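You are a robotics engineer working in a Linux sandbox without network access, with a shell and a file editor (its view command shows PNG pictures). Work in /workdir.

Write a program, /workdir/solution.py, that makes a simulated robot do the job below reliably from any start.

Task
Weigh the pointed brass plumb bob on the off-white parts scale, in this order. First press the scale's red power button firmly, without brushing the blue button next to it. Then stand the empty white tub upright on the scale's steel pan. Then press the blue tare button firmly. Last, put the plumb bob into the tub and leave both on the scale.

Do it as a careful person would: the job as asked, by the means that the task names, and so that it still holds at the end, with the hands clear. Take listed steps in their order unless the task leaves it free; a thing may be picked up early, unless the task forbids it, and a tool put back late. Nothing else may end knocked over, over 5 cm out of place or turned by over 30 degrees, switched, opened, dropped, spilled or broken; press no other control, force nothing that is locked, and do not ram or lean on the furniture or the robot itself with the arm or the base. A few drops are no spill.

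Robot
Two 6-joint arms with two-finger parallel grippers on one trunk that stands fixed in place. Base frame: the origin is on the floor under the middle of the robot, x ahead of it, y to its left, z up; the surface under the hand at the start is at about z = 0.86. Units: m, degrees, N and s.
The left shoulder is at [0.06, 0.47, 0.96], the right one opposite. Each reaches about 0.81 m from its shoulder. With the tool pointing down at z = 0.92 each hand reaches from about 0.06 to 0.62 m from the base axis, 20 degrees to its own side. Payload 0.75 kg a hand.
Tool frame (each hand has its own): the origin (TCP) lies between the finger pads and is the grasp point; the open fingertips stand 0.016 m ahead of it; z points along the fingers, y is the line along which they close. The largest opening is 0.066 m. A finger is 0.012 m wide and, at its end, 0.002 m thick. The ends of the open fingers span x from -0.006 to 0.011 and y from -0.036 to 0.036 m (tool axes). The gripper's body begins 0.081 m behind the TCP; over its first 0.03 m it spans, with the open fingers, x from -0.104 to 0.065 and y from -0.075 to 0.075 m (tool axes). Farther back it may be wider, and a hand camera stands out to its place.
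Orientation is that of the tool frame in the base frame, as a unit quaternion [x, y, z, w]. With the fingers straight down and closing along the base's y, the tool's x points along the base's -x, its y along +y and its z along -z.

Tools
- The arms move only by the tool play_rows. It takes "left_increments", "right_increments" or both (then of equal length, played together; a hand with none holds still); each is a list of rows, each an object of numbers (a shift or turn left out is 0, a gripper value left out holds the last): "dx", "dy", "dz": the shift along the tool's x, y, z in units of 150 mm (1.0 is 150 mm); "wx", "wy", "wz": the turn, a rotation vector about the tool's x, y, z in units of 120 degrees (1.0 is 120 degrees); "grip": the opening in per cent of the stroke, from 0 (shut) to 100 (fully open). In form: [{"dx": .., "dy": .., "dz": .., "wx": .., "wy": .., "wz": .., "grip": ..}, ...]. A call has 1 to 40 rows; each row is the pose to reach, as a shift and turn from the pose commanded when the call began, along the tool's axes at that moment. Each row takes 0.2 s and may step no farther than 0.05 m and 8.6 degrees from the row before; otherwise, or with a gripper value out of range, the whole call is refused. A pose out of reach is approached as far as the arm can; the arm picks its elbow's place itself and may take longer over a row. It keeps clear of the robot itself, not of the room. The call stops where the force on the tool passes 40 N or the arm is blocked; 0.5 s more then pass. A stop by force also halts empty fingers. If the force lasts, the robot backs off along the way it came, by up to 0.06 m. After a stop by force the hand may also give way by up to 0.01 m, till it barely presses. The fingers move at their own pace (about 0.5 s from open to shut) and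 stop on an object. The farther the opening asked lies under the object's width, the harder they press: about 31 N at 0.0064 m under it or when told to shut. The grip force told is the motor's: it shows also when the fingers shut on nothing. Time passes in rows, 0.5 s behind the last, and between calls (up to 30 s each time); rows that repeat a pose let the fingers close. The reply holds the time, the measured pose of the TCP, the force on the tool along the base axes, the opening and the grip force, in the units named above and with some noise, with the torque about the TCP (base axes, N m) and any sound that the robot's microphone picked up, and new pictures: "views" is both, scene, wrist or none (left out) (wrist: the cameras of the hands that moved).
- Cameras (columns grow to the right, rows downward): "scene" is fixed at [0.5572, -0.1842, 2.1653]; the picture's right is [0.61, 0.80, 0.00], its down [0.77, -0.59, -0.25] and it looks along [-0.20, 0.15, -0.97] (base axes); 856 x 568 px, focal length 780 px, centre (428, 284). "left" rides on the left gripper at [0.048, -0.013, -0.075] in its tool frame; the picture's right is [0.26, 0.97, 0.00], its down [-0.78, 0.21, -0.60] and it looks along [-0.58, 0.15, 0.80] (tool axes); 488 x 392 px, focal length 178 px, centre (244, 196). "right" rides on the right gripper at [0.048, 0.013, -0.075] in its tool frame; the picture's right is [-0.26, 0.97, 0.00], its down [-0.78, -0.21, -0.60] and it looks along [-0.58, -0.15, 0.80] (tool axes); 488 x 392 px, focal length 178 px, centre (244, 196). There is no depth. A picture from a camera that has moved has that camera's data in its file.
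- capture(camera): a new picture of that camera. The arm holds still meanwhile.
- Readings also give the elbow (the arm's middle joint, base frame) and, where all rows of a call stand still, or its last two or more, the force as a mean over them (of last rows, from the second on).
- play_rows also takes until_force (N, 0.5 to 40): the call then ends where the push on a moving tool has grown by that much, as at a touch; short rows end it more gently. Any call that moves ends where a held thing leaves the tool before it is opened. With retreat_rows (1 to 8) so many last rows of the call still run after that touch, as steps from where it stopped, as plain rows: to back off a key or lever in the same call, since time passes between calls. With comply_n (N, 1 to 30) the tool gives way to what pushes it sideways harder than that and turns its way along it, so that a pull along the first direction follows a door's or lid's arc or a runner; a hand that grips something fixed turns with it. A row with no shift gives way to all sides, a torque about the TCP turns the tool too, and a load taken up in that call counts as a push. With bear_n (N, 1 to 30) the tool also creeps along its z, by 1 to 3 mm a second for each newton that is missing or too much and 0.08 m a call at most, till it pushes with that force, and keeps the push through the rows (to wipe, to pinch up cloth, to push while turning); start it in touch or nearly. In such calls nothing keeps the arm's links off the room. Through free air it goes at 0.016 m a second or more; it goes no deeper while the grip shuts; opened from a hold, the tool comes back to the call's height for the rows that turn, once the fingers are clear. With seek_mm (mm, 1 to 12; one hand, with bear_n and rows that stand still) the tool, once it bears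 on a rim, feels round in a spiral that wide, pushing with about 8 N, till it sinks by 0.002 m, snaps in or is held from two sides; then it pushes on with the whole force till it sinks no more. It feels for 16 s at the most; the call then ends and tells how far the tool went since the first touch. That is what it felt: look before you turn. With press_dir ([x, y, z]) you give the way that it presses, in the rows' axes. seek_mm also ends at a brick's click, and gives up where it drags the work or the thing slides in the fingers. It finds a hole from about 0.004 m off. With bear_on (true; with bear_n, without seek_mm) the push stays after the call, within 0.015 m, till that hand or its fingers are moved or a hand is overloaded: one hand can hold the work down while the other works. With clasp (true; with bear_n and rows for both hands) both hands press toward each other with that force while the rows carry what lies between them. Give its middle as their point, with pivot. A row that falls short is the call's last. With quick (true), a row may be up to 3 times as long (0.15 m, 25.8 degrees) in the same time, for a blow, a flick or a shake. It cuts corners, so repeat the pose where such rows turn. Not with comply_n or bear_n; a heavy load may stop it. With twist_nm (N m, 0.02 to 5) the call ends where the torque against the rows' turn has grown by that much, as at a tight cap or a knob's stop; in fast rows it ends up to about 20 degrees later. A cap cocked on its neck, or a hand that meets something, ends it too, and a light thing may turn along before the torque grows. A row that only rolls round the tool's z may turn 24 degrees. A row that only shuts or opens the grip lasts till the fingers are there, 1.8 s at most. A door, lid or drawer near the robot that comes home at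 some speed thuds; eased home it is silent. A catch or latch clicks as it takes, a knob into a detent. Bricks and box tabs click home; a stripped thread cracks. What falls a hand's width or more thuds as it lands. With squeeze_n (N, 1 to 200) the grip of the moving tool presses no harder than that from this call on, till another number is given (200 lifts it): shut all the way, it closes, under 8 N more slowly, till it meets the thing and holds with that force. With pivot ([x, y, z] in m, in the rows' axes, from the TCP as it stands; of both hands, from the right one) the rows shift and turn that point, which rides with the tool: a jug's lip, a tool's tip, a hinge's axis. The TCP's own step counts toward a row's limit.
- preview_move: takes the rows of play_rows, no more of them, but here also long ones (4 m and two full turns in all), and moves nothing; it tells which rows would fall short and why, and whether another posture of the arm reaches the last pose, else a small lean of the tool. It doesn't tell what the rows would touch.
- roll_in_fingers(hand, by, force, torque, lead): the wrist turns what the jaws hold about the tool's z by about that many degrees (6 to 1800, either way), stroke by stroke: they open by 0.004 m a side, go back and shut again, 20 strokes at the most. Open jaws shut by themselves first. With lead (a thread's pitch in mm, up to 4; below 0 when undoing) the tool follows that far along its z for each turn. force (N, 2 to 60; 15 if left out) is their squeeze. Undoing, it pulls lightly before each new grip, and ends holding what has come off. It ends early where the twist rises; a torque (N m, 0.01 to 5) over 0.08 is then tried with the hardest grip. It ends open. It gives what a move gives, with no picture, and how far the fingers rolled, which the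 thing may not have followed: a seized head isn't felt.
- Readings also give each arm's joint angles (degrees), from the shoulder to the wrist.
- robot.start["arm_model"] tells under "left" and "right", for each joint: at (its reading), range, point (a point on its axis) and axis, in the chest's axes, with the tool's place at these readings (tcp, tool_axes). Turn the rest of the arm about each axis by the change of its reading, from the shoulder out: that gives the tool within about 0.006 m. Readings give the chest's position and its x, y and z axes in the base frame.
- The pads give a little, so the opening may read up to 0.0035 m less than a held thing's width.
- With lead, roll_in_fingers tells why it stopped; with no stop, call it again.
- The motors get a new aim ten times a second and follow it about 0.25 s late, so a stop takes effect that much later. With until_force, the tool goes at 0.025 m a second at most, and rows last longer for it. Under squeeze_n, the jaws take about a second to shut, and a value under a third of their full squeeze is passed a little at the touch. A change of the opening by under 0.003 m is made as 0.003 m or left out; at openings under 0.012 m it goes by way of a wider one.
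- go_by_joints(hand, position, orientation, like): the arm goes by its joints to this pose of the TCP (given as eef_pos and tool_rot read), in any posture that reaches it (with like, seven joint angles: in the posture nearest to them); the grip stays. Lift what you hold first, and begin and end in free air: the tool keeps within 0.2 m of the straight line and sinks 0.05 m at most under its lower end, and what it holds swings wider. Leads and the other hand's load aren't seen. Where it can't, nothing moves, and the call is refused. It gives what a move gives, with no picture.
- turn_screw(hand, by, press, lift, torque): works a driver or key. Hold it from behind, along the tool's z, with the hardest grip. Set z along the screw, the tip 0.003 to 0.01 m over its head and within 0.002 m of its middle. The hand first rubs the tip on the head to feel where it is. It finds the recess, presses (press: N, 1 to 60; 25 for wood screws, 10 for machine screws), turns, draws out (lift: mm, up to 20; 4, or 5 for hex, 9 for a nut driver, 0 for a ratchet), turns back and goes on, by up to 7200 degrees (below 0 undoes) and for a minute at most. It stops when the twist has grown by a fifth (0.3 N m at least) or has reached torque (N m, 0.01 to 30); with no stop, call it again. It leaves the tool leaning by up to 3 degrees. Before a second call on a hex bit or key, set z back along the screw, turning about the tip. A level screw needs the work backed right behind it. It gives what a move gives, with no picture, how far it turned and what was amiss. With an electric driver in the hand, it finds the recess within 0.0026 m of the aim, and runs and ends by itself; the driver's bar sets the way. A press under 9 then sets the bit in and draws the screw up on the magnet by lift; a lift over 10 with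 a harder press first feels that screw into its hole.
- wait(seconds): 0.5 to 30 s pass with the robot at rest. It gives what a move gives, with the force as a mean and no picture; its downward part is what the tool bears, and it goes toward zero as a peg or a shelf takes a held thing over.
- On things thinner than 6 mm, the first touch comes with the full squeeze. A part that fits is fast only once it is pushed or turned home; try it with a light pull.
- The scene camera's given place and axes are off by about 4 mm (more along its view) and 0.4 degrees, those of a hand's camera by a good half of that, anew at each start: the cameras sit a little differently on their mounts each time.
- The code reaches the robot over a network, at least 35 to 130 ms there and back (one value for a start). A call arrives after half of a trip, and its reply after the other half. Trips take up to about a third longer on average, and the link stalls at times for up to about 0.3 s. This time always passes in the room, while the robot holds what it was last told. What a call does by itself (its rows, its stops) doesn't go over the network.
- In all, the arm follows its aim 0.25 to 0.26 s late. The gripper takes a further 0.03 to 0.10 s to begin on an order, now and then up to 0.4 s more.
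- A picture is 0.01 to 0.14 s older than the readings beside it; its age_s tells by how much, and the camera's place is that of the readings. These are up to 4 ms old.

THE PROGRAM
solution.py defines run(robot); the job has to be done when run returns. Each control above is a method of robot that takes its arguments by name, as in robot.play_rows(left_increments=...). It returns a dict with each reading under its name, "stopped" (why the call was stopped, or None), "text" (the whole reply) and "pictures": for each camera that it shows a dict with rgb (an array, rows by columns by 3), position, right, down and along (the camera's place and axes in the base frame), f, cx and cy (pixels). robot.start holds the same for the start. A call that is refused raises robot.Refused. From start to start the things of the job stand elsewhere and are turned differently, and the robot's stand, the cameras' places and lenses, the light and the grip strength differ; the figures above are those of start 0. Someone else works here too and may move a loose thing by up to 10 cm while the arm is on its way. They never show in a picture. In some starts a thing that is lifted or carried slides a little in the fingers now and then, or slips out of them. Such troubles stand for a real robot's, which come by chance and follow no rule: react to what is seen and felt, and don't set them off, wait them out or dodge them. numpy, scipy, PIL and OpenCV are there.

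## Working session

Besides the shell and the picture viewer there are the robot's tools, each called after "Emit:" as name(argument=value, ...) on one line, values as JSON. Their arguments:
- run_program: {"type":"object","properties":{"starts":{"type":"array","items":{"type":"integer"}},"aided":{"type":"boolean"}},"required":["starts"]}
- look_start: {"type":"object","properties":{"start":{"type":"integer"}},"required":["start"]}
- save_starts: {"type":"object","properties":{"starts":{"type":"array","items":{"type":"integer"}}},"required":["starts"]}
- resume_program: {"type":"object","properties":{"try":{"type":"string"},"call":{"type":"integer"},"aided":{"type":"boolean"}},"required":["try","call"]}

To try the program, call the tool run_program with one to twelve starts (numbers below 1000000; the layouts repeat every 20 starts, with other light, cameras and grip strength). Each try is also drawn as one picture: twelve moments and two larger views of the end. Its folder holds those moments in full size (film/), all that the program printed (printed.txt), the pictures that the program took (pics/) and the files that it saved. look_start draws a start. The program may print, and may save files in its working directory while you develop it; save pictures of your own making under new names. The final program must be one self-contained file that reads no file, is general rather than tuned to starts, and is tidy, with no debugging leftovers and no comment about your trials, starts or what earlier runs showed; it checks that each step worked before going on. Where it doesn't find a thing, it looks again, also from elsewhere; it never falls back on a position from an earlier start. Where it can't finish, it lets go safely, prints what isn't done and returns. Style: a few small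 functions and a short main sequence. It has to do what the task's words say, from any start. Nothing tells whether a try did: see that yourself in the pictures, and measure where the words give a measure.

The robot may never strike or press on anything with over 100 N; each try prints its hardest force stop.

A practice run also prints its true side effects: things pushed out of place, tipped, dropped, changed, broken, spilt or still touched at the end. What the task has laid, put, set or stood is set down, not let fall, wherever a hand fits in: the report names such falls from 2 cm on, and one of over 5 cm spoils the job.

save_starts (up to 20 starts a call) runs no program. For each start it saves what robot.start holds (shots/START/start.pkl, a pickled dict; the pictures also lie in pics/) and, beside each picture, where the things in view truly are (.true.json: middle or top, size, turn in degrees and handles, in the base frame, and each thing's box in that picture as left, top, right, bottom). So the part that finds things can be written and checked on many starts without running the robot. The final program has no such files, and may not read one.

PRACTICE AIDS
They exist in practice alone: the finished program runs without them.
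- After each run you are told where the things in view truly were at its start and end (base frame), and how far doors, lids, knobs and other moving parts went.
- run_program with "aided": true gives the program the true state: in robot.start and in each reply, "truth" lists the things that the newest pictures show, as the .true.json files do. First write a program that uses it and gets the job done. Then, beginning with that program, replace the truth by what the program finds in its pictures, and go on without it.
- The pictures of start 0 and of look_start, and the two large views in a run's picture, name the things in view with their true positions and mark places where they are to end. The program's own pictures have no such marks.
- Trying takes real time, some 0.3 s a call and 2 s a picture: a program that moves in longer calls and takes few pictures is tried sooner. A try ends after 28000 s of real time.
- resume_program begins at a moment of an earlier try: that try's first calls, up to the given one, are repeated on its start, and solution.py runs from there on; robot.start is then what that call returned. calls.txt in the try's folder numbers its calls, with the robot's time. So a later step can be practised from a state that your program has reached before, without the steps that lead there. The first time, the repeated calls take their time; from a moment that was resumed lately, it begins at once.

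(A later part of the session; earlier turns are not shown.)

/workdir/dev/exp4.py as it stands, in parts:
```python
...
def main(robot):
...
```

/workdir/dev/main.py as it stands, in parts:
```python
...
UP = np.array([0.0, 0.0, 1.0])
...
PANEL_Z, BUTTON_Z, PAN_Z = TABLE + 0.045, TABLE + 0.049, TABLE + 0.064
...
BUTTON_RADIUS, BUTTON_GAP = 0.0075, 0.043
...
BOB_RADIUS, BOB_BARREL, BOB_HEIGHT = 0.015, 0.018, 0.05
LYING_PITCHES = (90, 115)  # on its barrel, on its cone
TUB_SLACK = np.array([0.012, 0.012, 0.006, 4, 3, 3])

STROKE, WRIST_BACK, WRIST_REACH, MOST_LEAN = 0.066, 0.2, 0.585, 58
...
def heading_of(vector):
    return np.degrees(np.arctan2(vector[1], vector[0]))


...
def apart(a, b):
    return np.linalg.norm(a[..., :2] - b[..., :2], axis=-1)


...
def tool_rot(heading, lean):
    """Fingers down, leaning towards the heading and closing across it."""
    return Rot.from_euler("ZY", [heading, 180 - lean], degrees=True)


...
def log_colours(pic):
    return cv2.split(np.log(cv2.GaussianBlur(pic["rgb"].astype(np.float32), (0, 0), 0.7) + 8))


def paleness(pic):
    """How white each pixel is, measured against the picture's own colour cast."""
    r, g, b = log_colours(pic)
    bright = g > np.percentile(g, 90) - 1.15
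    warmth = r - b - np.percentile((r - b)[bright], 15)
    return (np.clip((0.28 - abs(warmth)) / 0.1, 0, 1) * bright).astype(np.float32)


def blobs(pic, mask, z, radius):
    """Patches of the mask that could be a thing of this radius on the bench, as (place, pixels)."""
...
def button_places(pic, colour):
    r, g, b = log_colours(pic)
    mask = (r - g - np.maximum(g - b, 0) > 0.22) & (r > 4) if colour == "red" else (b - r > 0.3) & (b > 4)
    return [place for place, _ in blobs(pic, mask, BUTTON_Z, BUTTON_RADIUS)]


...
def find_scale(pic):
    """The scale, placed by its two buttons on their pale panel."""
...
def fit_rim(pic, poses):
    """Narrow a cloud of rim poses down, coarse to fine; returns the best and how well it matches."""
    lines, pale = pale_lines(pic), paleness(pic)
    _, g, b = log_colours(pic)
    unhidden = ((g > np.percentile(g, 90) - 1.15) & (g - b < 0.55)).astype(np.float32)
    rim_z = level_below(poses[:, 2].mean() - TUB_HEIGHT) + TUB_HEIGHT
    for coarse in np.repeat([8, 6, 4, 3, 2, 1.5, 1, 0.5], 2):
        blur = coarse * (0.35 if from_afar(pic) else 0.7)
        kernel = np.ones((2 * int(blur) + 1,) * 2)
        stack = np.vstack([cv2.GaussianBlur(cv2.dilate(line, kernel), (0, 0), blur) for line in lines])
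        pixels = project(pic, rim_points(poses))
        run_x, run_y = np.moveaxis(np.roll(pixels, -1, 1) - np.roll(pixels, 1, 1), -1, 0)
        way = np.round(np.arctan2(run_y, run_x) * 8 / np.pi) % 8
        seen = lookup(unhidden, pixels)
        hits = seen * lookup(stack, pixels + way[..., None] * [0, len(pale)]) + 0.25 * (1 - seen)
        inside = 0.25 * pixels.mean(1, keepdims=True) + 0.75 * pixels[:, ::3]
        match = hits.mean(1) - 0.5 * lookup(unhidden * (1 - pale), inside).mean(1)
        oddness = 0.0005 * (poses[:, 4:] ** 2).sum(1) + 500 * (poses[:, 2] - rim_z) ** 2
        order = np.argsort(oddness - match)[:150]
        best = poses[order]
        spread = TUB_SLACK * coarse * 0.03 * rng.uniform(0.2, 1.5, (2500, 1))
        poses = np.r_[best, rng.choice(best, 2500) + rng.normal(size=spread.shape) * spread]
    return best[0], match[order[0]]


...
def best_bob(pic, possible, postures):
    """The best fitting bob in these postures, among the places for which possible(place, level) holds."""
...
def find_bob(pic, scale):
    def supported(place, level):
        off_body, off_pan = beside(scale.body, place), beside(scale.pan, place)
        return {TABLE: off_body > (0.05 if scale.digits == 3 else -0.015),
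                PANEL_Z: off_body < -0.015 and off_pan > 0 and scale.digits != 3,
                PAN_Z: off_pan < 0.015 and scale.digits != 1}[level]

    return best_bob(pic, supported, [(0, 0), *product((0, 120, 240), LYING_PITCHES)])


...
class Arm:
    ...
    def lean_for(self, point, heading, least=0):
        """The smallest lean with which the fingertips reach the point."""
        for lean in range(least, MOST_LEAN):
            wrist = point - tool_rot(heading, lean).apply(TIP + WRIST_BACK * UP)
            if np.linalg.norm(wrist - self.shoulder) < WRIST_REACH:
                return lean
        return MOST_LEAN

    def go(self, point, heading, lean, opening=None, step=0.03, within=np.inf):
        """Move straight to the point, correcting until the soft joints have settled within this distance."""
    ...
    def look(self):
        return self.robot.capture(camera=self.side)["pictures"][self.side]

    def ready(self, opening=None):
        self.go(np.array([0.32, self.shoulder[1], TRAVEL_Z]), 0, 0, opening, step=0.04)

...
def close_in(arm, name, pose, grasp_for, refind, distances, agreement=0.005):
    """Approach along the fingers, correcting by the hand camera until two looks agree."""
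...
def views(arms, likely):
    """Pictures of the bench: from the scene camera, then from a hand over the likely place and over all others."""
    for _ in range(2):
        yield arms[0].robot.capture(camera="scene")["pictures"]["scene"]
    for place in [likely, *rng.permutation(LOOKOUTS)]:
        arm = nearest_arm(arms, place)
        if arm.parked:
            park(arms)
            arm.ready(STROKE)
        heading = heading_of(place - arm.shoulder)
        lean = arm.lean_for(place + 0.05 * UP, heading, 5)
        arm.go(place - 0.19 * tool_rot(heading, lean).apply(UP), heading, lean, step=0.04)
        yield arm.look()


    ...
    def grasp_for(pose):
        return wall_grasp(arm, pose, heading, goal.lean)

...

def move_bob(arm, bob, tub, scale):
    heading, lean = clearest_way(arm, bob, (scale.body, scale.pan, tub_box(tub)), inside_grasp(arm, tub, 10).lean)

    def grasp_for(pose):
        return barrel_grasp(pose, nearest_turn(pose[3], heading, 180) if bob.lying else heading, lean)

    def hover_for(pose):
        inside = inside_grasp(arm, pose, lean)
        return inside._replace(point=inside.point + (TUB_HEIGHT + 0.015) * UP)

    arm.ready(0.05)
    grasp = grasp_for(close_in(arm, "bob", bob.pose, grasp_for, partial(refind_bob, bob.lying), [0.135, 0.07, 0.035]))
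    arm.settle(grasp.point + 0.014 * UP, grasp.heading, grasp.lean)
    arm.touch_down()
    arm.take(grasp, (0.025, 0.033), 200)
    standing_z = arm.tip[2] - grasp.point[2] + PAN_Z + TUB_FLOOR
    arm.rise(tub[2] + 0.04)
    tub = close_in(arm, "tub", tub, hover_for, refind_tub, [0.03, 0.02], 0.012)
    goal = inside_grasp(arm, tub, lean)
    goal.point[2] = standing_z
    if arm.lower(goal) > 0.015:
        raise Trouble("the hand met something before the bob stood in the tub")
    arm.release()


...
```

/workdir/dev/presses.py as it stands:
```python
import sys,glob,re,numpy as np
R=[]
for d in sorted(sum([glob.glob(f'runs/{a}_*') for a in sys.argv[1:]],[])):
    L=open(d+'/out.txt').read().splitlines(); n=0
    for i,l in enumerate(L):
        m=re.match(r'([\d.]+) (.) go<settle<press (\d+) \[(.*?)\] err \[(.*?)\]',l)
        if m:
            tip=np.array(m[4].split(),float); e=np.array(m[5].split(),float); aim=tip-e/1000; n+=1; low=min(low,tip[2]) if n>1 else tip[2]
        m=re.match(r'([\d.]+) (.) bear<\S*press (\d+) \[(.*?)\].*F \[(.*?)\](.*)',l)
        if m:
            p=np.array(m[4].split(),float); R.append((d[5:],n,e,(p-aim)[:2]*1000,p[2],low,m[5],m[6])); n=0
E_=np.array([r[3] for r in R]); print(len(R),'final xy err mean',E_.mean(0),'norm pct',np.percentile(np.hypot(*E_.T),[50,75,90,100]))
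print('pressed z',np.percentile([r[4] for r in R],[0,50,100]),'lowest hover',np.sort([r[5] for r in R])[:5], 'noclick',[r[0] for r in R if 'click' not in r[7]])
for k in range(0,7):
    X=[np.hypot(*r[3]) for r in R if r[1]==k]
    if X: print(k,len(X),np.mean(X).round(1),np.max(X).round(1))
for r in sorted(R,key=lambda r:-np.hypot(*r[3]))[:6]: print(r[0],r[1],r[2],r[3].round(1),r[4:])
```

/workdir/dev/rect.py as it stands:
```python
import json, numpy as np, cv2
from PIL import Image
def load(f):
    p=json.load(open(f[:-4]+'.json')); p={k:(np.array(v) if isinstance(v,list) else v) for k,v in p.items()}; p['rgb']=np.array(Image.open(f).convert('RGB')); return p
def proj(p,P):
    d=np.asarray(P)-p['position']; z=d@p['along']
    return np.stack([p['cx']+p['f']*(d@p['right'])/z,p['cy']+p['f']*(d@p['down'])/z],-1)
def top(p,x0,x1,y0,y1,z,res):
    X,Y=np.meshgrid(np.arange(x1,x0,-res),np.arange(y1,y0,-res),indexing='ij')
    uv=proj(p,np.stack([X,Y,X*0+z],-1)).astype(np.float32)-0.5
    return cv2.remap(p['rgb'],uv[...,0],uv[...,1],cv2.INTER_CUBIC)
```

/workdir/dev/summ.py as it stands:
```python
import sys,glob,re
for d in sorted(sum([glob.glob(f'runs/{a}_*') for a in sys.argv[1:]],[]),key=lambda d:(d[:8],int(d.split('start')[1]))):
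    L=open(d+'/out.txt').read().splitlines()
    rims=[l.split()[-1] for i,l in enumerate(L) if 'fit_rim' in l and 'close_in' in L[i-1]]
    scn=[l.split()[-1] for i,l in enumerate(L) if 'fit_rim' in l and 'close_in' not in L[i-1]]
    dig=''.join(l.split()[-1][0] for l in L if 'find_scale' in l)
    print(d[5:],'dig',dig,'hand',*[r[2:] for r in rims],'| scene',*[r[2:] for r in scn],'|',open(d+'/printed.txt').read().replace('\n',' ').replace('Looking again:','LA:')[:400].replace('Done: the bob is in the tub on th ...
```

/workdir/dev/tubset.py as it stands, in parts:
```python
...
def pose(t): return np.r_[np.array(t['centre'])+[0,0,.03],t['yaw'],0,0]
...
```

```bash
cd /workdir; python3 - <<'E'
s=open('dev/main.py').read()
def rep(a,b):
    global s
    assert s.count(a)==1,(a,s.count(a)); s=s.replace(a,b)
rep('''def paleness(pic):
    """How white each pixel is, measured against the picture's own colour cast."""
    r, g, b = log_colours(pic)
    bright = g > np.percentile(g, 90) - 1.15
    warmth = r - b - np.percentile((r - b)[bright], 15)
    return (np.clip((0.28 - abs(warmth)) / 0.1, 0, 1) * bright).astype(np.float32)
''','''def bright(pic):
    green = log_colours(pic)[1]
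    return green > np.percentile(green, 90) - 1.15


def warmth(pic):
    """Red against blue, measured from the picture's own white."""
    r, _, b = log_colours(pic)
    return r - b - np.percentile((r - b)[bright(pic)], 15)


def paleness(pic):
    return (np.clip((0.28 - abs(warmth(pic))) / 0.1, 0, 1) * bright(pic)).astype(np.float32)
''')
rep('''    mask = (r - g - np.maximum(g - b, 0) > 0.22) & (r > 4) if colour == "red" else (b - r > 0.3) & (b > 4)
    return [place for place, _ in blobs(pic, mask, BUTTON_Z, BUTTON_RADIUS)]
''','''    tint = (r - g - np.maximum(g - b, 0)) * (r > 4) if colour == "red" else -warmth(pic) * (b > 4)
    return [place for limit in (0.24, 0.14) for place, _ in blobs(pic, tint > limit, BUTTON_Z, BUTTON_RADIUS)]
''')
rep("((g > np.percentile(g, 90) - 1.15) & (g - b < 0.55))","(bright(pic) & (g - b < 0.55))")
rep('''LYING_PITCHES = (90, 115)  # on its barrel, on its cone
''','''LYING_PITCHES = (90, 115)  # on its barrel, on its cone
POSTURES = [(0, 0), *product((0, 120, 240), LYING_PITCHES)]  # yaw, pitch
''')
rep("best_bob(pic, supported, [(0, 0), *product((0, 120, 240), LYING_PITCHES)])","best_bob(pic, supported, POSTURES)")
rep('''    def ready(self, opening=None):''','''    def survey(self, place):
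        """A picture of the place from well above it."""
        heading = heading_of(place - self.shoulder)
        lean = self.lean_for(place + 0.05 * UP, heading, 5)
        self.go(place - 0.19 * tool_rot(heading, lean).apply(UP), heading, lean, step=0.04)
        return self.look()

    def ready(self, opening=None):''')
rep('''        heading = heading_of(place - arm.shoulder)
        lean = arm.lean_for(place + 0.05 * UP, heading, 5)
        arm.go(place - 0.19 * tool_rot(heading, lean).apply(UP), heading, lean, step=0.04)
        yield arm.look()
''','''        yield arm.survey(place)
''')
rep('''def move_bob(arm, bob, tub, scale):
''','''def move_bob(arm, bob, tub, scale):
    arm.ready(0.05)
    bob = best_bob(arm.survey(bob.pose[:3]), lambda place, _: apart(place, bob.pose) < 0.12, POSTURES) or bob
''')
rep('''    arm.ready(0.05)
    grasp = grasp_for(close_in(arm, "bob"''','''    grasp = grasp_for(close_in(arm, "bob"''')
open('dev/main.py','w').write(s)
E
cat > dev/btneval.py <<'E'
import sys,glob,pickle,json; sys.path.insert(0,'dev')
import numpy as np, cv2, main as M, main_v3 as O
from rect import load
from multiprocessing import Pool
cv2.setNumThreads(1)
S=pickle.load(open('dev/btnset.pkl','rb'))
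S+=[(f'runs/021_start253/pics/{n}_right.png','blue',np.array([.2535,-.037,.909])) for n in('056','058','070','082')]
def hand(x):
    f,col,b=x; p=load(f); N=M.button_places(p,col); old=O.button_places(p,col)
    near=[q for q in N if M.apart(q,b)<.02]; o=[q for q in old if M.apart(q,b)<.02]
    return f,col,len(near),max([M.apart(q,near[0]) for q in near]+[0]),max([M.apart(q,o[0]) for q in near if o]+[0]),min([M.apart(q,b) for q in N if M.apart(q,b)>=.02]+[1])
def scene(f):
    p=load(f); a,b=M.find_scale(p),O.find_scale(p)
    return f,a and (a.red,a.pan.yaw,a.digits),b and (b.red,b.pan.yaw,b.digits)
with Pool(2) as P:
    R=P.map(hand,S)
    print('not both',[r[:3] for r in R if r[2]!=2]); print('spread',np.percentile([r[3]*1000 for r in R],[50,95,100]),'vs old',np.percentile([r[4]*1000 for r in R],[50,95,100]),'nearest false',sorted((round(r[5],3),r[0],r[1]) for r in R)[:3])
    F=sorted(glob.glob('shots/*/pics/000_*.png')+glob.glob('runs/01[3-8]*/pics/*scene.png')[::3]+glob.glob('runs/02*/pics/*scene.png')[::3]+glob.glob('runs/014_start48/pics/*t.png')+glob.glob('runs/013_start48/pics/*t.png'))
    R=P.map(scene,F); print(len(R),sum(bool(r[1]) for r in R),sum(bool(r[2]) for r in R))
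    for f,a,b in R:
        if bool(a)!=bool(b) or (a and (M.apart(a[0],b[0])>.002 or abs(a[1]-b[1])>2 or a[2]!=b[2])): print(f,a and (a[0].round(3),round(a[1],1),a[2]),b and (b[0].round(3),round(b[1],1),b[2]))
E
python3 dev/btneval.py
```

```text
not both []
spread [0.1208965  0.2795905  0.42010619] vs old [0.13954627 0.41186759 2.70641624] nearest false [(np.float64(0.039), 'runs/014_start48/pics/109_right.png', 'blue'), (np.float64(0.045), 'runs/014_start48/pics/107_right.png', 'blue'), (np.float64(0.374), 'runs/013_start45/pics/056_right.png', 'blue')]
758 624 622
runs/013_start48/pics/329_right.png (array([0.353, 0.013, 0.909]), np.float64(7.7), 1) None
runs/013_start48/pics/453_right.png (array([0.354, 0.016, 0.909]), np.float64(7.1), None) None
```

```bash
cd /workdir; cat dev/main.py dev/wrap.py > solution.py
```

```text
(no output)
```

Emit:
run_program(starts=[253,260,261,262,263,264,265,266,267,268,269,270])

```text
start 253: the program ran to its end; ended at 138 s after 91 calls; force stops 0; side effects: none; picture: runs/022_start253/film.png
truly, at the start (base frame, m): scale power button middle [0.25, 0.015, 0.908], slid to -0.0 (shut 0.0, open 0.003); weighing tub middle [0.384, -0.256, 0.89], turned 133.0 degrees; scale top [0.385, 0.05, 0.924], turned -90.0 degrees; scale tare button middle [0.25, -0.028, 0.908], slid to -0.0 (shut 0.0, open 0.003); plumb bob middle [0.313, 0.35, 0.885], turned 98.0 degrees; scale pan middle [0.385, 0.05, 0.921], slid to -0.0 (shut -0.002, open 0.01); parts scale middle [0.35, 0.05, 0.882], turned -90.0 degrees; pine offcut middle [0.57, -0.17, 0.879], turned -88.0 degrees; subfloor sample middle [0.57, -0.28, 0.879], turned -90.0 degrees; filled panel middle [0.615, 0.06, 0.869], turned -90.0 degrees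; brass bar pull middle [0.58, -0.412, 0.869], turned 0.0 degrees
truly, at the end (base frame, m): scale power button middle [0.25, 0.016, 0.908], slid to -0.0 (shut 0.0, open 0.003); weighing tub middle [0.392, 0.046, 0.953], turned 85.0 degrees; scale top [0.385, 0.051, 0.924], turned -90.0 degrees; scale tare button middle [0.25, -0.027, 0.908], slid to -0.0 (shut 0.0, open 0.003); plumb bob middle [0.395, 0.041, 0.952], turned 4.0 degrees; right cleat screw middle [0.55, 0.71, 0.914], slid to 0.0 (shut 0.0, open 0.02); tags bin middle [0.56, -0.63, 0.88], turned 0.0 degrees; hanging cleat middle [0.55, 0.81, 0.88], turned -90.0 degrees; brass bar pull middle [0.58, -0.504, 0.869], turned -1.0 degrees; marked drawer front middle [0.55, 0.43, 0.869], turned -88.0 degrees; brass bar pull middle [0.58, -0.458, 0.869], turned 0.0 degrees; pulls bin middle [0.58, -0.46, 0.887], turned 0.0 degrees
truly, parts that move: scale power button slides from 0 (shut) to 3 (open) mm: -0 at the start, -0 to 3 on the way, -0 at the end; scale tare button slides from 0 (shut) to 3 (open) mm: -0 at the start, -0 to 3 on the way, -0 at the end; scale pan slides from -2 (shut) to 10 (open) mm: -0 at the start, -0 to 2 on the way, 0.4 at the end; right cleat screw slides from 0 (shut) to 20 (open) mm: 0 at the start, 0 to 0 on the way, 0 at the end
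Done: the bob is in the tub on the tared scale.

start 260: the program ran to its end; ended at 136 s after 93 calls; force stops 0; side effects: none; picture: runs/022_start260/film.png
truly, at the start (base frame, m): scale power button middle [0.3, 0.015, 0.908], slid to -0.0 (shut 0.0, open 0.003); weighing tub middle [0.404, -0.182, 0.89], turned -68.0 degrees; scale top [0.435, 0.05, 0.924], turned -90.0 degrees; scale tare button middle [0.3, -0.028, 0.908], slid to -0.0 (shut 0.0, open 0.003); plumb bob middle [0.359, 0.209, 0.885], turned -180.0 degrees; scale pan middle [0.435, 0.05, 0.921], slid to -0.0 (shut -0.002, open 0.01); parts scale middle [0.4, 0.05, 0.882], turned -90.0 degrees; pine offcut middle [0.62, -0.17, 0.879], turned -88.0 degrees
truly, at the end (base frame, m): scale power button middle [0.3, 0.015, 0.908], slid to -0.0 (shut 0.0, open 0.003); weighing tub middle [0.428, 0.054, 0.953], turned -90.0 degrees; scale top [0.435, 0.05, 0.924], turned -90.0 degrees; scale tare button middle [0.3, -0.028, 0.908], slid to -0.0 (shut 0.0, open 0.003); plumb bob middle [0.433, 0.053, 0.952], turned 136.0 degrees; tags bin middle [0.61, -0.63, 0.88], turned 0.0 degrees
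truly, parts that move: scale power button slides from 0 (shut) to 3 (open) mm: -0 at the start, -0 to 3 on the way, -0 at the end; scale tare button slides from 0 (shut) to 3 (open) mm: -0 at the start, -0 to 3 on the way, -0 at the end; scale pan slides from -2 (shut) to 10 (open) mm: -0 at the start, -0 to 1.7 on the way, 0.4 at the end
Done: the bob is in the tub on the tared scale.

start 261: the program ran to its end; ended at 158 s after 105 calls; force stops 0; side effects: none; picture: runs/022_start261/film.png
truly, at the start (base frame, m): scale power button middle [0.3, 0.065, 0.908], slid to -0.0 (shut 0.0, open 0.003); weighing tub middle [0.324, -0.197, 0.89], turned -167.0 degrees; scale top [0.435, 0.1, 0.924], turned -90.0 degrees; scale tare button middle [0.3, 0.022, 0.908], slid to -0.0 (shut 0.0, open 0.003); plumb bob middle [0.382, 0.297, 0.885], turned -139.0 degrees; scale pan middle [0.435, 0.1, 0.921], slid to -0.0 (shut -0.002, open 0.01); parts scale middle [0.4, 0.1, 0.882], turned -90.0 degrees; pine offcut middle [0.62, -0.12, 0.879], turned -88.0 degrees; filled panel middle [0.665, 0.11, 0.869], turned -90.0 degrees; subfloor sample middle [0.62, -0.23, 0.879], turned -90.0 degrees
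truly, at the end (base frame, m): scale power button middle [0.3, 0.067, 0.908], slid to -0.0 (shut 0.0, open 0.003); weighing tub middle [0.428, 0.103, 0.953], turned -161.0 degrees; scale top [0.436, 0.101, 0.924], turned -90.0 degrees; scale tare button middle [0.3, 0.024, 0.908], slid to -0.0 (shut 0.0, open 0.003); plumb bob middle [0.43, 0.102, 0.952], turned 167.0 degrees; tags bin middle [0.61, -0.58, 0.88], turned 0.0 degrees
truly, parts that move: scale power button slides from 0 (shut) to 3 (open) mm: -0 at the start, -0 to 3 on the way, -0 at the end; scale tare button slides from 0 (shut) to 3 (open) mm: -0 at the start, -0 to 3 on the way, -0 at the end; scale pan slides from -2 (shut) to 10 (open) mm: -0 at the start, -0 to 1.7 on the way, 0.4 at the end
Looking again: the bob is not where it was seen
Done: the bob is in the tub on the tared scale.

start 262: the program ran to its end; ended at 164 s after 103 calls; force stops 0; side effects: none; picture: runs/022_start262/film.png
truly, at the start (base frame, m): scale power button middle [0.25, 0.065, 0.908], slid to -0.0 (shut 0.0, open 0.003); weighing tub middle [0.347, -0.269, 0.89], turned -39.0 degrees; scale top [0.385, 0.1, 0.924], turned -90.0 degrees; scale tare button middle [0.25, 0.022, 0.908], slid to -0.0 (shut 0.0, open 0.003); plumb bob middle [0.331, 0.382, 0.885], turned 122.0 degrees; scale pan middle [0.385, 0.1, 0.921], slid to -0.0 (shut -0.002, open 0.01); parts scale middle [0.35, 0.1, 0.882], turned -90.0 degrees; pine offcut middle [0.57, -0.12, 0.879], turned -88.0 degrees; subfloor sample middle [0.57, -0.23, 0.879], turned -90.0 degrees; filled panel middle [0.615, 0.11, 0.869], turned -90.0 degrees
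truly, at the end (base frame, m): scale power button middle [0.25, 0.066, 0.908], slid to -0.0 (shut 0.0, open 0.003); weighing tub middle [0.39, 0.101, 0.953], turned -83.0 degrees; scale top [0.385, 0.101, 0.924], turned -90.0 degrees; scale tare button middle [0.25, 0.023, 0.908], slid to -0.0 (shut 0.0, open 0.003); plumb bob middle [0.391, 0.099, 0.952], turned 35.0 degrees; index card middle [0.53, -0.75, 0.861], turned -90.0 degrees; tags bin middle [0.56, -0.58, 0.88], turned 0.0 degrees; marked drawer front middle [0.55, 0.48, 0.869], turned -88.0 degrees; brass bar pull middle [0.58, -0.454, 0.869], turned -1.0 degrees
truly, parts that move: scale power button slides from 0 (shut) to 3 (open) mm: -0 at the start, -0 to 3 on the way, -0 at the end; scale tare button slides from 0 (shut) to 3 (open) mm: -0 at the start, -0 to 3 on the way, -0 at the end; scale pan slides from -2 (shut) to 10 (open) mm: -0 at the start, -0 to 1.3 on the way, 0.4 at the end
Looking again: the tub is not where it was seen
Done: the bob is in the tub on the tared scale.

start 263: the program ran to its end; ended at 159 s after 103 calls; force stops 0; side effects: none; picture: runs/022_start263/film.png
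truly, at the start (base frame, m): scale power button middle [0.25, 0.015, 0.908], slid to -0.0 (shut 0.0, open 0.003); weighing tub middle [0.349, -0.266, 0.89], turned 31.0 degrees; scale top [0.385, 0.05, 0.924], turned -90.0 degrees; scale tare button middle [0.25, -0.028, 0.908], slid to -0.0 (shut 0.0, open 0.003); plumb bob middle [0.271, 0.291, 0.885], turned 21.0 degrees; scale pan middle [0.385, 0.05, 0.921], slid to -0.0 (shut -0.002, open 0.01); parts scale middle [0.35, 0.05, 0.882], turned -90.0 degrees; pine offcut middle [0.57, -0.17, 0.879], turned -88.0 degrees; subfloor sample middle [0.57, -0.28, 0.879], turned -90.0 degrees; filled panel middle [0.615, 0.06, 0.869], turned -90.0 degrees; brass bar pull middle [0.58, -0.412, 0.869], turned 0.0 degrees
truly, at the end (base frame, m): scale power button middle [0.25, 0.015, 0.908], slid to -0.0 (shut 0.0, open 0.003); weighing tub middle [0.386, 0.053, 0.953], turned -4.0 degrees; scale top [0.385, 0.05, 0.924], turned -90.0 degrees; scale tare button middle [0.25, -0.028, 0.908], slid to -0.0 (shut 0.0, open 0.003); plumb bob middle [0.391, 0.05, 0.952], turned 16.0 degrees; tags bin middle [0.56, -0.63, 0.88], turned 0.0 degrees; index card middle [0.53, -0.8, 0.861], turned -90.0 degrees; brass bar pull middle [0.58, -0.504, 0.869], turned -1.0 degrees; marked drawer front middle [0.55, 0.43, 0.869], turned -88.0 degrees; brass bar pull middle [0.58, -0.458, 0.869], turned 0.0 degrees; pulls bin middle [0.58, -0.46, 0.887], turned 0.0 degrees
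truly, parts that move: scale power button slides from 0 (shut) to 3 (open) mm: -0 at the start, -0 to 3 on the way, -0 at the end; scale tare button slides from 0 (shut) to 3 (open) mm: -0 at the start, -0 to 3 on the way, -0 at the end; scale pan slides from -2 (shut) to 10 (open) mm: -0 at the start, -0 to 1.3 on the way, 0.4 at the end
Looking again: the bob is not where it was seen
Done: the bob is in the tub on the tared scale.

start 264: the program ran to its end; ended at 141 s after 91 calls; force stops 0; side effects: none; picture: runs/022_start264/film.png
truly, at the start (base frame, m): scale power button middle [0.25, -0.035, 0.908], slid to -0.0 (shut 0.0, open 0.003); weighing tub middle [0.299, -0.187, 0.89], turned -179.0 degrees; scale top [0.385, 0.0, 0.924], turned -90.0 degrees; scale tare button middle [0.25, -0.078, 0.908], slid to -0.0 (shut 0.0, open 0.003); plumb bob middle [0.424, 0.324, 0.885], turned 180.0 degrees; scale pan middle [0.385, 0.0, 0.921], slid to -0.0 (shut -0.002, open 0.01); parts scale middle [0.35, 0.0, 0.882], turned -90.0 degrees; pine offcut middle [0.57, -0.22, 0.879], turned -88.0 degrees; subfloor sample middle [0.57, -0.33, 0.879], turned -90.0 degrees; filled panel middle [0.615, 0.01, 0.869], turned -90.0 degrees
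truly, at the end (base frame, m): scale power button middle [0.25, -0.034, 0.908], slid to -0.0 (shut 0.0, open 0.003); weighing tub middle [0.392, 0.001, 0.953], turned 175.0 degrees; scale top [0.385, 0.001, 0.924], turned -90.0 degrees; scale tare button middle [0.25, -0.077, 0.908], slid to -0.0 (shut 0.0, open 0.003); plumb bob middle [0.396, -0.002, 0.952], turned 98.0 degrees; right cleat screw middle [0.55, 0.66, 0.914], slid to 0.0 (shut 0.0, open 0.02); middle cleat screw middle [0.55, 0.76, 0.914], slid to 0.0 (shut 0.0, open 0.02); tags bin middle [0.56, -0.68, 0.88], turned 0.0 degrees; hanging cleat middle [0.55, 0.76, 0.88], turned -90.0 degrees; index card middle [0.53, -0.85, 0.861], turned -90.0 degrees; brass bar pull middle [0.58, -0.554, 0.869], turned -1.0 degrees; pulls bin middle [0.58, -0.51, 0.887], turned 0.0 degrees; brass bar pull middle [0.58, -0.508, 0.869], turned 0.0 degrees
truly, parts that move: scale power button slides from 0 (shut) to 3 (open) mm: -0 at the start, -0 to 3 on the way, -0 at the end; scale tare button slides from 0 (shut) to 3 (open) mm: -0 at the start, -0 to 3 on the way, -0 at the end; scale pan slides from -2 (shut) to 10 (open) mm: -0 at the start, -0 to 1.9 on the way, 0.4 at the end; right cleat screw slides from 0 (shut) to 20 (open) mm: 0 at the start, 0 to 0 on the way, 0 at the end; middle cleat screw slides from 0 (shut) to 20 (open) mm: 0 at the start, 0 to 0 on the way, 0 at the end; green screw gun bit turns from 0 (shut) to 360 (open) degrees: -0 at the start, -0 to -0 on the way, -0 at the end; pack d release button turns from 0 (shut) to 12 (open) degrees: -0 at the start, -0 to -0 on the way, -0 at the end; cordless drill bit turns from 0 (shut) to 360 (open) degrees: 0 at the start, 0 to 0 on the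 way, 0 at the end
Done: the bob is in the tub on the tared scale.

start 265: the program ran to its end; ended at 137 s after 90 calls; force stops 0; side effects: none; picture: runs/022_start265/film.png
truly, at the start (base frame, m): scale power button middle [0.3, 0.015, 0.908], slid to -0.0 (shut 0.0, open 0.003); weighing tub middle [0.357, -0.314, 0.89], turned -90.0 degrees; scale top [0.435, 0.05, 0.924], turned -90.0 degrees; scale tare button middle [0.3, -0.028, 0.908], slid to -0.0 (shut 0.0, open 0.003); plumb bob middle [0.342, 0.256, 0.885], turned 106.0 degrees; scale pan middle [0.435, 0.05, 0.921], slid to -0.0 (shut -0.002, open 0.01); parts scale middle [0.4, 0.05, 0.882], turned -90.0 degrees; pine offcut middle [0.62, -0.17, 0.879], turned -88.0 degrees; subfloor sample middle [0.62, -0.28, 0.879], turned -90.0 degrees; filled panel middle [0.665, 0.06, 0.869], turned -90.0 degrees
truly, at the end (base frame, m): scale power button middle [0.3, 0.016, 0.908], slid to -0.0 (shut 0.0, open 0.003); weighing tub middle [0.443, 0.049, 0.953], turned -93.0 degrees; scale top [0.435, 0.051, 0.924], turned -90.0 degrees; scale tare button middle [0.3, -0.027, 0.908], slid to -0.0 (shut 0.0, open 0.003); plumb bob middle [0.446, 0.05, 0.952], turned 9.0 degrees; tags bin middle [0.61, -0.63, 0.88], turned 0.0 degrees
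truly, parts that move: scale power button slides from 0 (shut) to 3 (open) mm: -0 at the start, -0 to 3 on the way, -0 at the end; scale tare button slides from 0 (shut) to 3 (open) mm: -0 at the start, -0 to 3 on the way, -0 at the end; scale pan slides from -2 (shut) to 10 (open) mm: -0 at the start, -0 to 1.4 on the way, 0.4 at the end
Done: the bob is in the tub on the tared scale.

start 266: the program ran to its end; ended at 138 s after 91 calls; force stops 0; side effects: none; picture: runs/022_start266/film.png
truly, at the start (base frame, m): scale power button middle [0.3, -0.035, 0.908], slid to -0.0 (shut 0.0, open 0.003); weighing tub middle [0.383, -0.301, 0.89], turned -169.0 degrees; scale top [0.435, 0.0, 0.924], turned -90.0 degrees; scale tare button middle [0.3, -0.078, 0.908], slid to -0.0 (shut 0.0, open 0.003); plumb bob middle [0.269, 0.267, 0.885], turned -136.0 degrees; scale pan middle [0.435, 0.0, 0.921], slid to -0.0 (shut -0.002, open 0.01); parts scale middle [0.4, 0.0, 0.882], turned -90.0 degrees; pine offcut middle [0.62, -0.22, 0.879], turned -88.0 degrees; subfloor sample middle [0.62, -0.33, 0.879], turned -90.0 degrees; filled panel middle [0.665, 0.01, 0.869], turned -90.0 degrees
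truly, at the end (base frame, m): scale power button middle [0.301, -0.033, 0.908], slid to -0.0 (shut 0.0, open 0.003); weighing tub middle [0.434, -0.004, 0.953], turned -163.0 degrees; scale top [0.436, 0.001, 0.924], turned -90.0 degrees; scale tare button middle [0.301, -0.076, 0.908], slid to -0.0 (shut 0.0, open 0.003); plumb bob middle [0.434, -0.006, 0.952], turned 153.0 degrees; tags bin middle [0.61, -0.68, 0.88], turned 0.0 degrees
truly, parts that move: scale power button slides from 0 (shut) to 3 (open) mm: -0 at the start, -0 to 3 on the way, -0 at the end; scale tare button slides from 0 (shut) to 3 (open) mm: -0 at the start, -0 to 3 on the way, -0 at the end; scale pan slides from -2 (shut) to 10 (open) mm: -0 at the start, -0 to 1.8 on the way, 0.4 at the end
Done: the bob is in the tub on the tared scale.

start 267: the program ran to its end; ended at 182 s after 113 calls; force stops 0; side effects: none; picture: runs/022_start267/film.png
truly, at the start (base frame, m): scale power button middle [0.25, 0.015, 0.908], slid to -0.0 (shut 0.0, open 0.003); weighing tub middle [0.252, -0.262, 0.89], turned -1.0 degrees; scale top [0.385, 0.05, 0.924], turned -90.0 degrees; scale tare button middle [0.25, -0.028, 0.908], slid to -0.0 (shut 0.0, open 0.003); plumb bob middle [0.377, 0.268, 0.885], turned 43.0 degrees; scale pan middle [0.385, 0.05, 0.921], slid to -0.0 (shut -0.002, open 0.01); parts scale middle [0.35, 0.05, 0.882], turned -90.0 degrees; pine offcut middle [0.57, -0.17, 0.879], turned -88.0 degrees; subfloor sample middle [0.57, -0.28, 0.879], turned -90.0 degrees; filled panel middle [0.615, 0.06, 0.869], turned -90.0 degrees; brass bar pull middle [0.58, -0.412, 0.869], turned 0.0 degrees
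truly, at the end (base frame, m): scale power button middle [0.25, 0.016, 0.908], slid to -0.0 (shut 0.0, open 0.003); weighing tub middle [0.385, 0.052, 0.954], turned 5.0 degrees; scale top [0.385, 0.05, 0.924], turned -90.0 degrees; scale tare button middle [0.25, -0.027, 0.908], slid to -0.0 (shut 0.0, open 0.003); plumb bob middle [0.383, 0.067, 0.942], turned 8.0 degrees; tags bin middle [0.56, -0.63, 0.88], turned 0.0 degrees; brass bar pull middle [0.58, -0.504, 0.869], turned -1.0 degrees; marked drawer front middle [0.55, 0.43, 0.869], turned -88.0 degrees; brass bar pull middle [0.58, -0.458, 0.869], turned 0.0 degrees; pulls bin middle [0.58, -0.46, 0.887], turned 0.0 degrees
truly, parts that move: scale power button slides from 0 (shut) to 3 (open) mm: -0 at the start, -0 to 3 on the way, -0 at the end; scale tare button slides from 0 (shut) to 3 (open) mm: -0 at the start, -0 to 3 on the way, -0 at the end; scale pan slides from -2 (shut) to 10 (open) mm: -0 at the start, -0 to 1.9 on the way, 0.4 at the end
Looking again: stopped in row 7 (left hand): the held thing left the tool; the commanded pose is now the measured one
Done: the bob is in the tub on the tared scale.

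start 268: the program ran to its end; ended at 141 s after 94 calls; force stops 0; side effects: none; picture: runs/022_start268/film.png
truly, at the start (base frame, m): scale power button middle [0.35, 0.015, 0.908], slid to -0.0 (shut 0.0, open 0.003); weighing tub middle [0.46, -0.253, 0.89], turned 70.0 degrees; scale top [0.485, 0.05, 0.924], turned -90.0 degrees; scale tare button middle [0.35, -0.028, 0.908], slid to -0.0 (shut 0.0, open 0.003); plumb bob middle [0.448, 0.3, 0.885], turned -173.0 degrees; scale pan middle [0.485, 0.05, 0.921], slid to -0.0 (shut -0.002, open 0.01); parts scale middle [0.45, 0.05, 0.882], turned -90.0 degrees
truly, at the end (base frame, m): scale power button middle [0.35, 0.015, 0.908], slid to -0.0 (shut 0.0, open 0.003); weighing tub middle [0.484, 0.052, 0.953], turned 109.0 degrees; scale top [0.485, 0.05, 0.924], turned -90.0 degrees; scale tare button middle [0.35, -0.028, 0.908], slid to -0.0 (shut 0.0, open 0.003); plumb bob middle [0.484, 0.054, 0.952], turned 125.0 degrees
truly, parts that move: scale power button slides from 0 (shut) to 3 (open) mm: -0 at the start, -0 to 3 on the way, -0 at the end; scale tare button slides from 0 (shut) to 3 (open) mm: -0 at the start, -0 to 3 on the way, -0 at the end; scale pan slides from -2 (shut) to 10 (open) mm: -0 at the start, -0 to 1.9 on the way, 0.4 at the end
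Done: the bob is in the tub on the tared scale.

start 269: the program ran to its end; ended at 145 s after 92 calls; force stops 0; side effects: none; picture: runs/022_start269/film.png
truly, at the start (base frame, m): scale power button middle [0.4, -0.035, 0.908], slid to -0.0 (shut 0.0, open 0.003); weighing tub middle [0.414, -0.352, 0.89], turned -4.0 degrees; scale top [0.535, 0.0, 0.924], turned -90.0 degrees; scale tare button middle [0.4, -0.078, 0.908], slid to -0.0 (shut 0.0, open 0.003); plumb bob middle [0.556, 0.283, 0.885], turned -159.0 degrees; parts scale middle [0.5, 0.0, 0.882], turned -90.0 degrees; scale pan middle [0.535, 0.0, 0.921], slid to -0.0 (shut -0.002, open 0.01)
truly, at the end (base frame, m): scale power button middle [0.4, -0.035, 0.908], slid to -0.0 (shut 0.0, open 0.003); weighing tub middle [0.525, -0.002, 0.953], turned 23.0 degrees; scale top [0.535, 0.0, 0.924], turned -90.0 degrees; scale tare button middle [0.4, -0.078, 0.908], slid to -0.0 (shut 0.0, open 0.003); plumb bob middle [0.523, -0.007, 0.952], turned 138.0 degrees
truly, parts that move: scale power button slides from 0 (shut) to 3 (open) mm: -0 at the start, -0 to 3 on the way, -0 at the end; scale tare button slides from 0 (shut) to 3 (open) mm: -0 at the start, -0 to 3 on the way, -0 at the end; scale pan slides from -2 (shut) to 10 (open) mm: -0 at the start, -0 to 1.7 on the way, 0.4 at the end; green screw gun bit turns from 0 (shut) to 360 (open) degrees: -0 at the start, -0 to -0 on the way, -0 at the end; cordless drill bit turns from 0 (shut) to 360 (open) degrees: 0 at the start, 0 to 0 on the way, 0 at the end; right cleat screw slides from 0 (shut) to 20 (open) mm: 0 at the start, 0 to 0 on the way, 0 at the end; pack d release button turns from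 0 (shut) to 12 (open) degrees: -0 at the start, -0 to -0 on the way, -0 at the end; green screw gun trigger slides from 0 (shut) to 9 (open) mm: -0 at the start, -0 to -0 on the way, -0 at the end
Done: the bob is in the tub on the tared scale.

start 270: the program ran to its end; ended at 142 s after 94 calls; force stops 0; side effects: none; picture: runs/022_start270/film.png
truly, at the start (base frame, m): scale power button middle [0.3, 0.015, 0.908], slid to -0.0 (shut 0.0, open 0.003); weighing tub middle [0.355, -0.206, 0.89], turned 165.0 degrees; scale top [0.435, 0.05, 0.924], turned -90.0 degrees; scale tare button middle [0.3, -0.028, 0.908], slid to -0.0 (shut 0.0, open 0.003); plumb bob middle [0.484, 0.339, 0.885], turned -119.0 degrees; scale pan middle [0.435, 0.05, 0.921], slid to -0.0 (shut -0.002, open 0.01); parts scale middle [0.4, 0.05, 0.882], turned -90.0 degrees; pine offcut middle [0.62, -0.17, 0.879], turned -88.0 degrees
truly, at the end (base frame, m): scale power button middle [0.3, 0.016, 0.908], slid to -0.0 (shut 0.0, open 0.003); weighing tub middle [0.434, 0.045, 0.953], turned 95.0 degrees; scale top [0.435, 0.051, 0.924], turned -90.0 degrees; scale tare button middle [0.3, -0.027, 0.908], slid to -0.0 (shut 0.0, open 0.003); plumb bob middle [0.441, 0.047, 0.952], turned 159.0 degrees; right cleat screw middle [0.6, 0.71, 0.914], slid to 0.0 (shut 0.0, open 0.02); tags bin middle [0.61, -0.63, 0.88], turned 0.0 degrees; hanging cleat middle [0.6, 0.81, 0.88], turned -90.0 degrees
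truly, parts that move: scale power button slides from 0 (shut) to 3 (open) mm: -0 at the start, -0 to 3 on the way, -0 at the end; scale tare button slides from 0 (shut) to 3 (open) mm: -0 at the start, -0 to 3 on the way, -0 at the end; scale pan slides from -2 (shut) to 10 (open) mm: -0 at the start, -0 to 1.4 on the way, 0.4 at the end; right cleat screw slides from 0 (shut) to 20 (open) mm: 0 at the start, 0 to 0 on the way, 0 at the end; cordless drill bit turns from 0 (shut) to 360 (open) degrees: 0 at the start, 0 to 0 on the way, 0 at the end; green screw gun trigger slides from 0 (shut) to 9 (open) mm: -0 at the start, -0 to -0 on the way, -0 at the end; pack d release button turns from 0 (shut) to 12 (open) degrees: -0 at the start, -0 to -0 on the way, -0 at the end; green screw gun bit turns from 0 (shut) to 360 (open) degrees: -0 at the start, -0 to -0 on the way, -0 at the end
Done: the bob is in the tub on the tared scale.
```

```bash
cd /workdir; python3 dev/summ.py 022; python3 dev/presses.py 022 | head -3; grep -A24 -m1 "take<move_bob" runs/022_start267/out.txt | cut -c1-190; grep -h -B1 "^EXC" runs/01[3-8]*/out.txt | cut -c1-200 | head -30
```

```text
022_start253 dig 01213 hand 81 68 62 67 65 | scene 29 89 66 49 65 49 66 49 | DONE 
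022_start260 dig 01213 hand 89 75 67 56 58 | scene 42 83 84 46 83 49 84 37 | DONE 
022_start261 dig N12113 hand 86 75 59 68 61 | scene 45 65 79 51 78 51 78 51 82 51 | LA: the bob is not where it was seen DONE 
022_start262 dig 011213 hand 85 75 44 80 75 64 64 57 | scene 27 85 27 86 62 42 62 43 64 42 | LA: the tub is not where it was seen DONE 
022_start263 dig 012113 hand 85 72 65 68 65 | scene 38 77 79 40 79 33 79 34 80 37 | LA: the bob is not where it was seen DONE 
022_start264 dig 01213 hand 83 76 68 64 60 | scene 40 84 83 51 84 51 85 51 | DONE 
022_start265 dig 01213 hand 83 75 63 61 61 | scene 37 85 74 54 74 54 75 53 | DONE 
022_start266 dig 01213 hand 92 79 61 63 56 | scene 42 73 75 44 75 44 77 40 | DONE 
022_start267 dig 012113 hand 90 77 63 66 62 | scene 36 85 88 44 89 43 89 43 89 43 | LA: stopped in row 7 (left hand): the held thing left the tool; the commanded pose is now the measured one DONE 
022_start268 dig 01213 hand 77 69 59 59 55 | scene 43 86 81 38 81 34 81 39 | DONE 
022_start269 dig 01213 hand 87 80 66 62 58 | scene 39 81 73 30 73 30 74 30 | DONE 
022_start270 dig 01213 hand 83 69 60 54 59 | scene 29 81 80 20 80 23 80 26 | DONE 
24 final xy err mean [0.8375 1.1125] norm pct [1.81323852 2.20668354 2.83312441 3.89486842]
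pressed z [0.9057 0.9091 0.9112] lowest hover [0.9241 0.9247 0.9247 0.925  0.9251] noclick []
1 24 1.9 3.9
120.3 l take<move_bob<load_bob 1 [0.3822 0.2709 0.861 ]  w 0.0286 27.0 F [-0.7, 4.6, 12.2] 
EXC left [0.3774 0.2698 0.9524] 0.0 Trouble('stopped in row 7 (left hand): the held thing left the tool; the commanded pose is now the measured one')
124.4 l go<rise<park 5 [0.3769 0.2688 1.0373] err [ -0.5  -1.  -12.7] w 0.0 21.5 F [0.3, -0.2, -9.0] 
126.3 l go<ready<park 6 [0.3246 0.4707 1.085 ] err [4.6 0.6 5. ] w 0.0 21.3 F [13.1, -0.2, 7.2] 
128.3 l go<park<park 7 [0.2419 0.6566 1.0797] err [-8.1 -3.5 -0.3] w 0.0 21.6 F [-8.4, -9.2, -7.9] 
  button_places red [array([0.254 , 0.0159, 0.909 ]), array([0.2538, 0.0162, 0.909 ])]
  button_places blue [array([ 0.2539, -0.0268,  0.909 ]), array([ 0.254 , -0.0266,  0.909 ])]
  find_scale red [0.254  0.0159 0.909 ] pan [0.389  0.0508 0.924 ] yaw -0.0 digits 1
  fit_rim [0.3837 0.0533 0.983  4.8152 0.069  0.4765] 0.89
  fit_rim [ 0.5312 -0.4578  0.9194 89.4593 -2.1729 -0.3192] 0.43
  best_bob Bob(pose=array([  0.3435,   0.2868,   0.8766, 149.0797,  -0.7285,  -2.6243]), lying=True)
133.4 l go<ready<move_bob 7 [0.3202 0.4778 1.078 ] err [ 0.2  7.7 -2. ] w 0.0505 0.1 F [-12.4, 0.1, -8.9] 
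135.1 l go<survey<move_bob 5 [0.3288 0.2994 1.0661] err [-0.8  3.6  0.2] w 0.0505 0.0 F [-10.8, 8.0, -8.3] 
  best_bob Bob(pose=array([  0.3523,   0.2924,   0.8749, 158.1558,  -1.4057,  -8.1111]), lying=True)
  clearest_way (np.float64(-21.844181169645367), 10)
137.8 l go<close_in<move_bob 3 [0.3382 0.2941 0.9894] err [ 5.2 -6.  -3.5] w 0.0505 0.0 F [13.5, -8.5, 4.0] 
  best_bob Bob(pose=array([  0.352 ,   0.2882,   0.8662, 157.4375,   0.9409,   3.5592]), lying=True)
139.5 l go<close_in<move_bob 3 [0.342  0.2914 0.9399] err [ 0.2 -1.1 11. ] w 0.0505 0.1 F [2.4, -1.2, 8.5] 
140.4 l go<close_in<move_bob 1 [0.3425 0.2922 0.9283] err [ 0.7 -0.2 -0.6] w 0.0505 0.1 F [1.6, -2.2, 8.1] 
  best_bob Bob(pose=array([  0.3473,   0.2862,   0.871 , 157.0215,   0.5816,   2.7573]), lying=True)
142.0 l go<close_in<move_bob 2 [0.3453 0.2894 0.8928] err [ 1.8  1.6 -1.6] w 0.0505 0.1 F [2.3, -0.5, 8.1] 
  best_bob Bob(pose=array([  0.3447,   0.2853,   0.8725, 156.7403,   0.3908,   1.8124]), lying=True)
143.4 l go<settle<move_bob 2 [0.3461 0.2836 0.8736] err [-0.6 -0.8 -0.4] w 0.0505 0.1 F [2.2, -0.4, 6.9] 
146.4 l bear<touch_down<move_bob 12 [0.3464 0.2831 0.8658]  w 0.0505 0.1 F [2.1, -2.1, 8.3] 
149.5 l bear<touch_down<move_bob 12 [0.3464 0.2832 0.8614]  w 0.0503 0.0 F [0.3, 0.2, 10.4] 
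158.8 l take<move_bob<load_bob 1 [0.3054 0.186  0.8655]  w 0.0283 F [-6.3, 5.8, 0.1] 
EXC left [0.3041 0.1871 0.9425] 0.0 Trouble('stopped in row 5 (left hand): the held thing left the tool; the commanded pose is now the measured one')
--
99.0 l take<move_bob<load_bob 1 [0.3035 0.2462 0.8617]  w 0.0293 F [-3.6, -1.9, 16.2] 
EXC left [0.3036 0.2483 0.9939] 0.0 Trouble('stopped in row 9 (left hand): the held thing left the tool; the commanded pose is now the measured one')
--
141.0 l take<move_bob<load_bob 1 [0.245  0.1948 0.8626]  w 0.0285 F [2.5, -0.9, 8.0] 
EXC left [0.2417 0.1976 0.9306] 0.0 Trouble('stopped in row 5 (left hand): the held thing left the tool; the commanded pose is now the measured one')
--
102.2 l take<move_bob<load_bob 1 [0.3601 0.4568 0.8625]  w 0.0286 F [-3.6, 1.1, 2.4] 
EXC left [0.3571 0.456  0.9695] 0.0 Trouble('stopped in row 7 (left hand): the held thing left the tool; the commanded pose is now the measured one')
--
131.8 l _drop<go<settle 1 [0.3512 0.2548 0.8612]  w 0.0506 1.3 F [-11.0, 6.1, 34.0] 
EXC left [0.351  0.2548 0.8613] 0.0504 Trouble('stopped in row 1 (left hand): the force on the tool passed its limit at 40 N (the readings are from after the stop); the commanded pose is now the measu
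--
151.9 l _drop<go<settle 1 [0.35   0.2545 0.8611]  w 0.0509 3.2 F [-12.3, 5.1, 34.6] 
EXC left [0.3496 0.2546 0.8613] 0.0504 Trouble('stopped in row 1 (left hand): the force on the tool passed its limit at 44 N (the readings are from after the stop); the commanded pose is now the measu
--
171.3 l _drop<go<settle 1 [0.3509 0.2543 0.8613]  w 0.0508 2.4 F [-9.9, 1.5, 31.7] 
EXC left [0.3507 0.2544 0.8616] 0.0504 Trouble('stopped in row 1 (left hand): the force on the tool passed its limit at 48 N (the readings are from after the stop); the commanded pose is now the measu
--
190.7 l _drop<go<settle 1 [0.3491 0.2546 0.861 ]  w 0.051 3.5 F [-7.8, 1.3, 32.3] 
EXC left [0.3496 0.2591 0.8615] 0.048 Trouble('stopped in row 1 (left hand): the force on the tool passed its limit at 58 N (the readings are from after the stop); the commanded pose is now the measur
```

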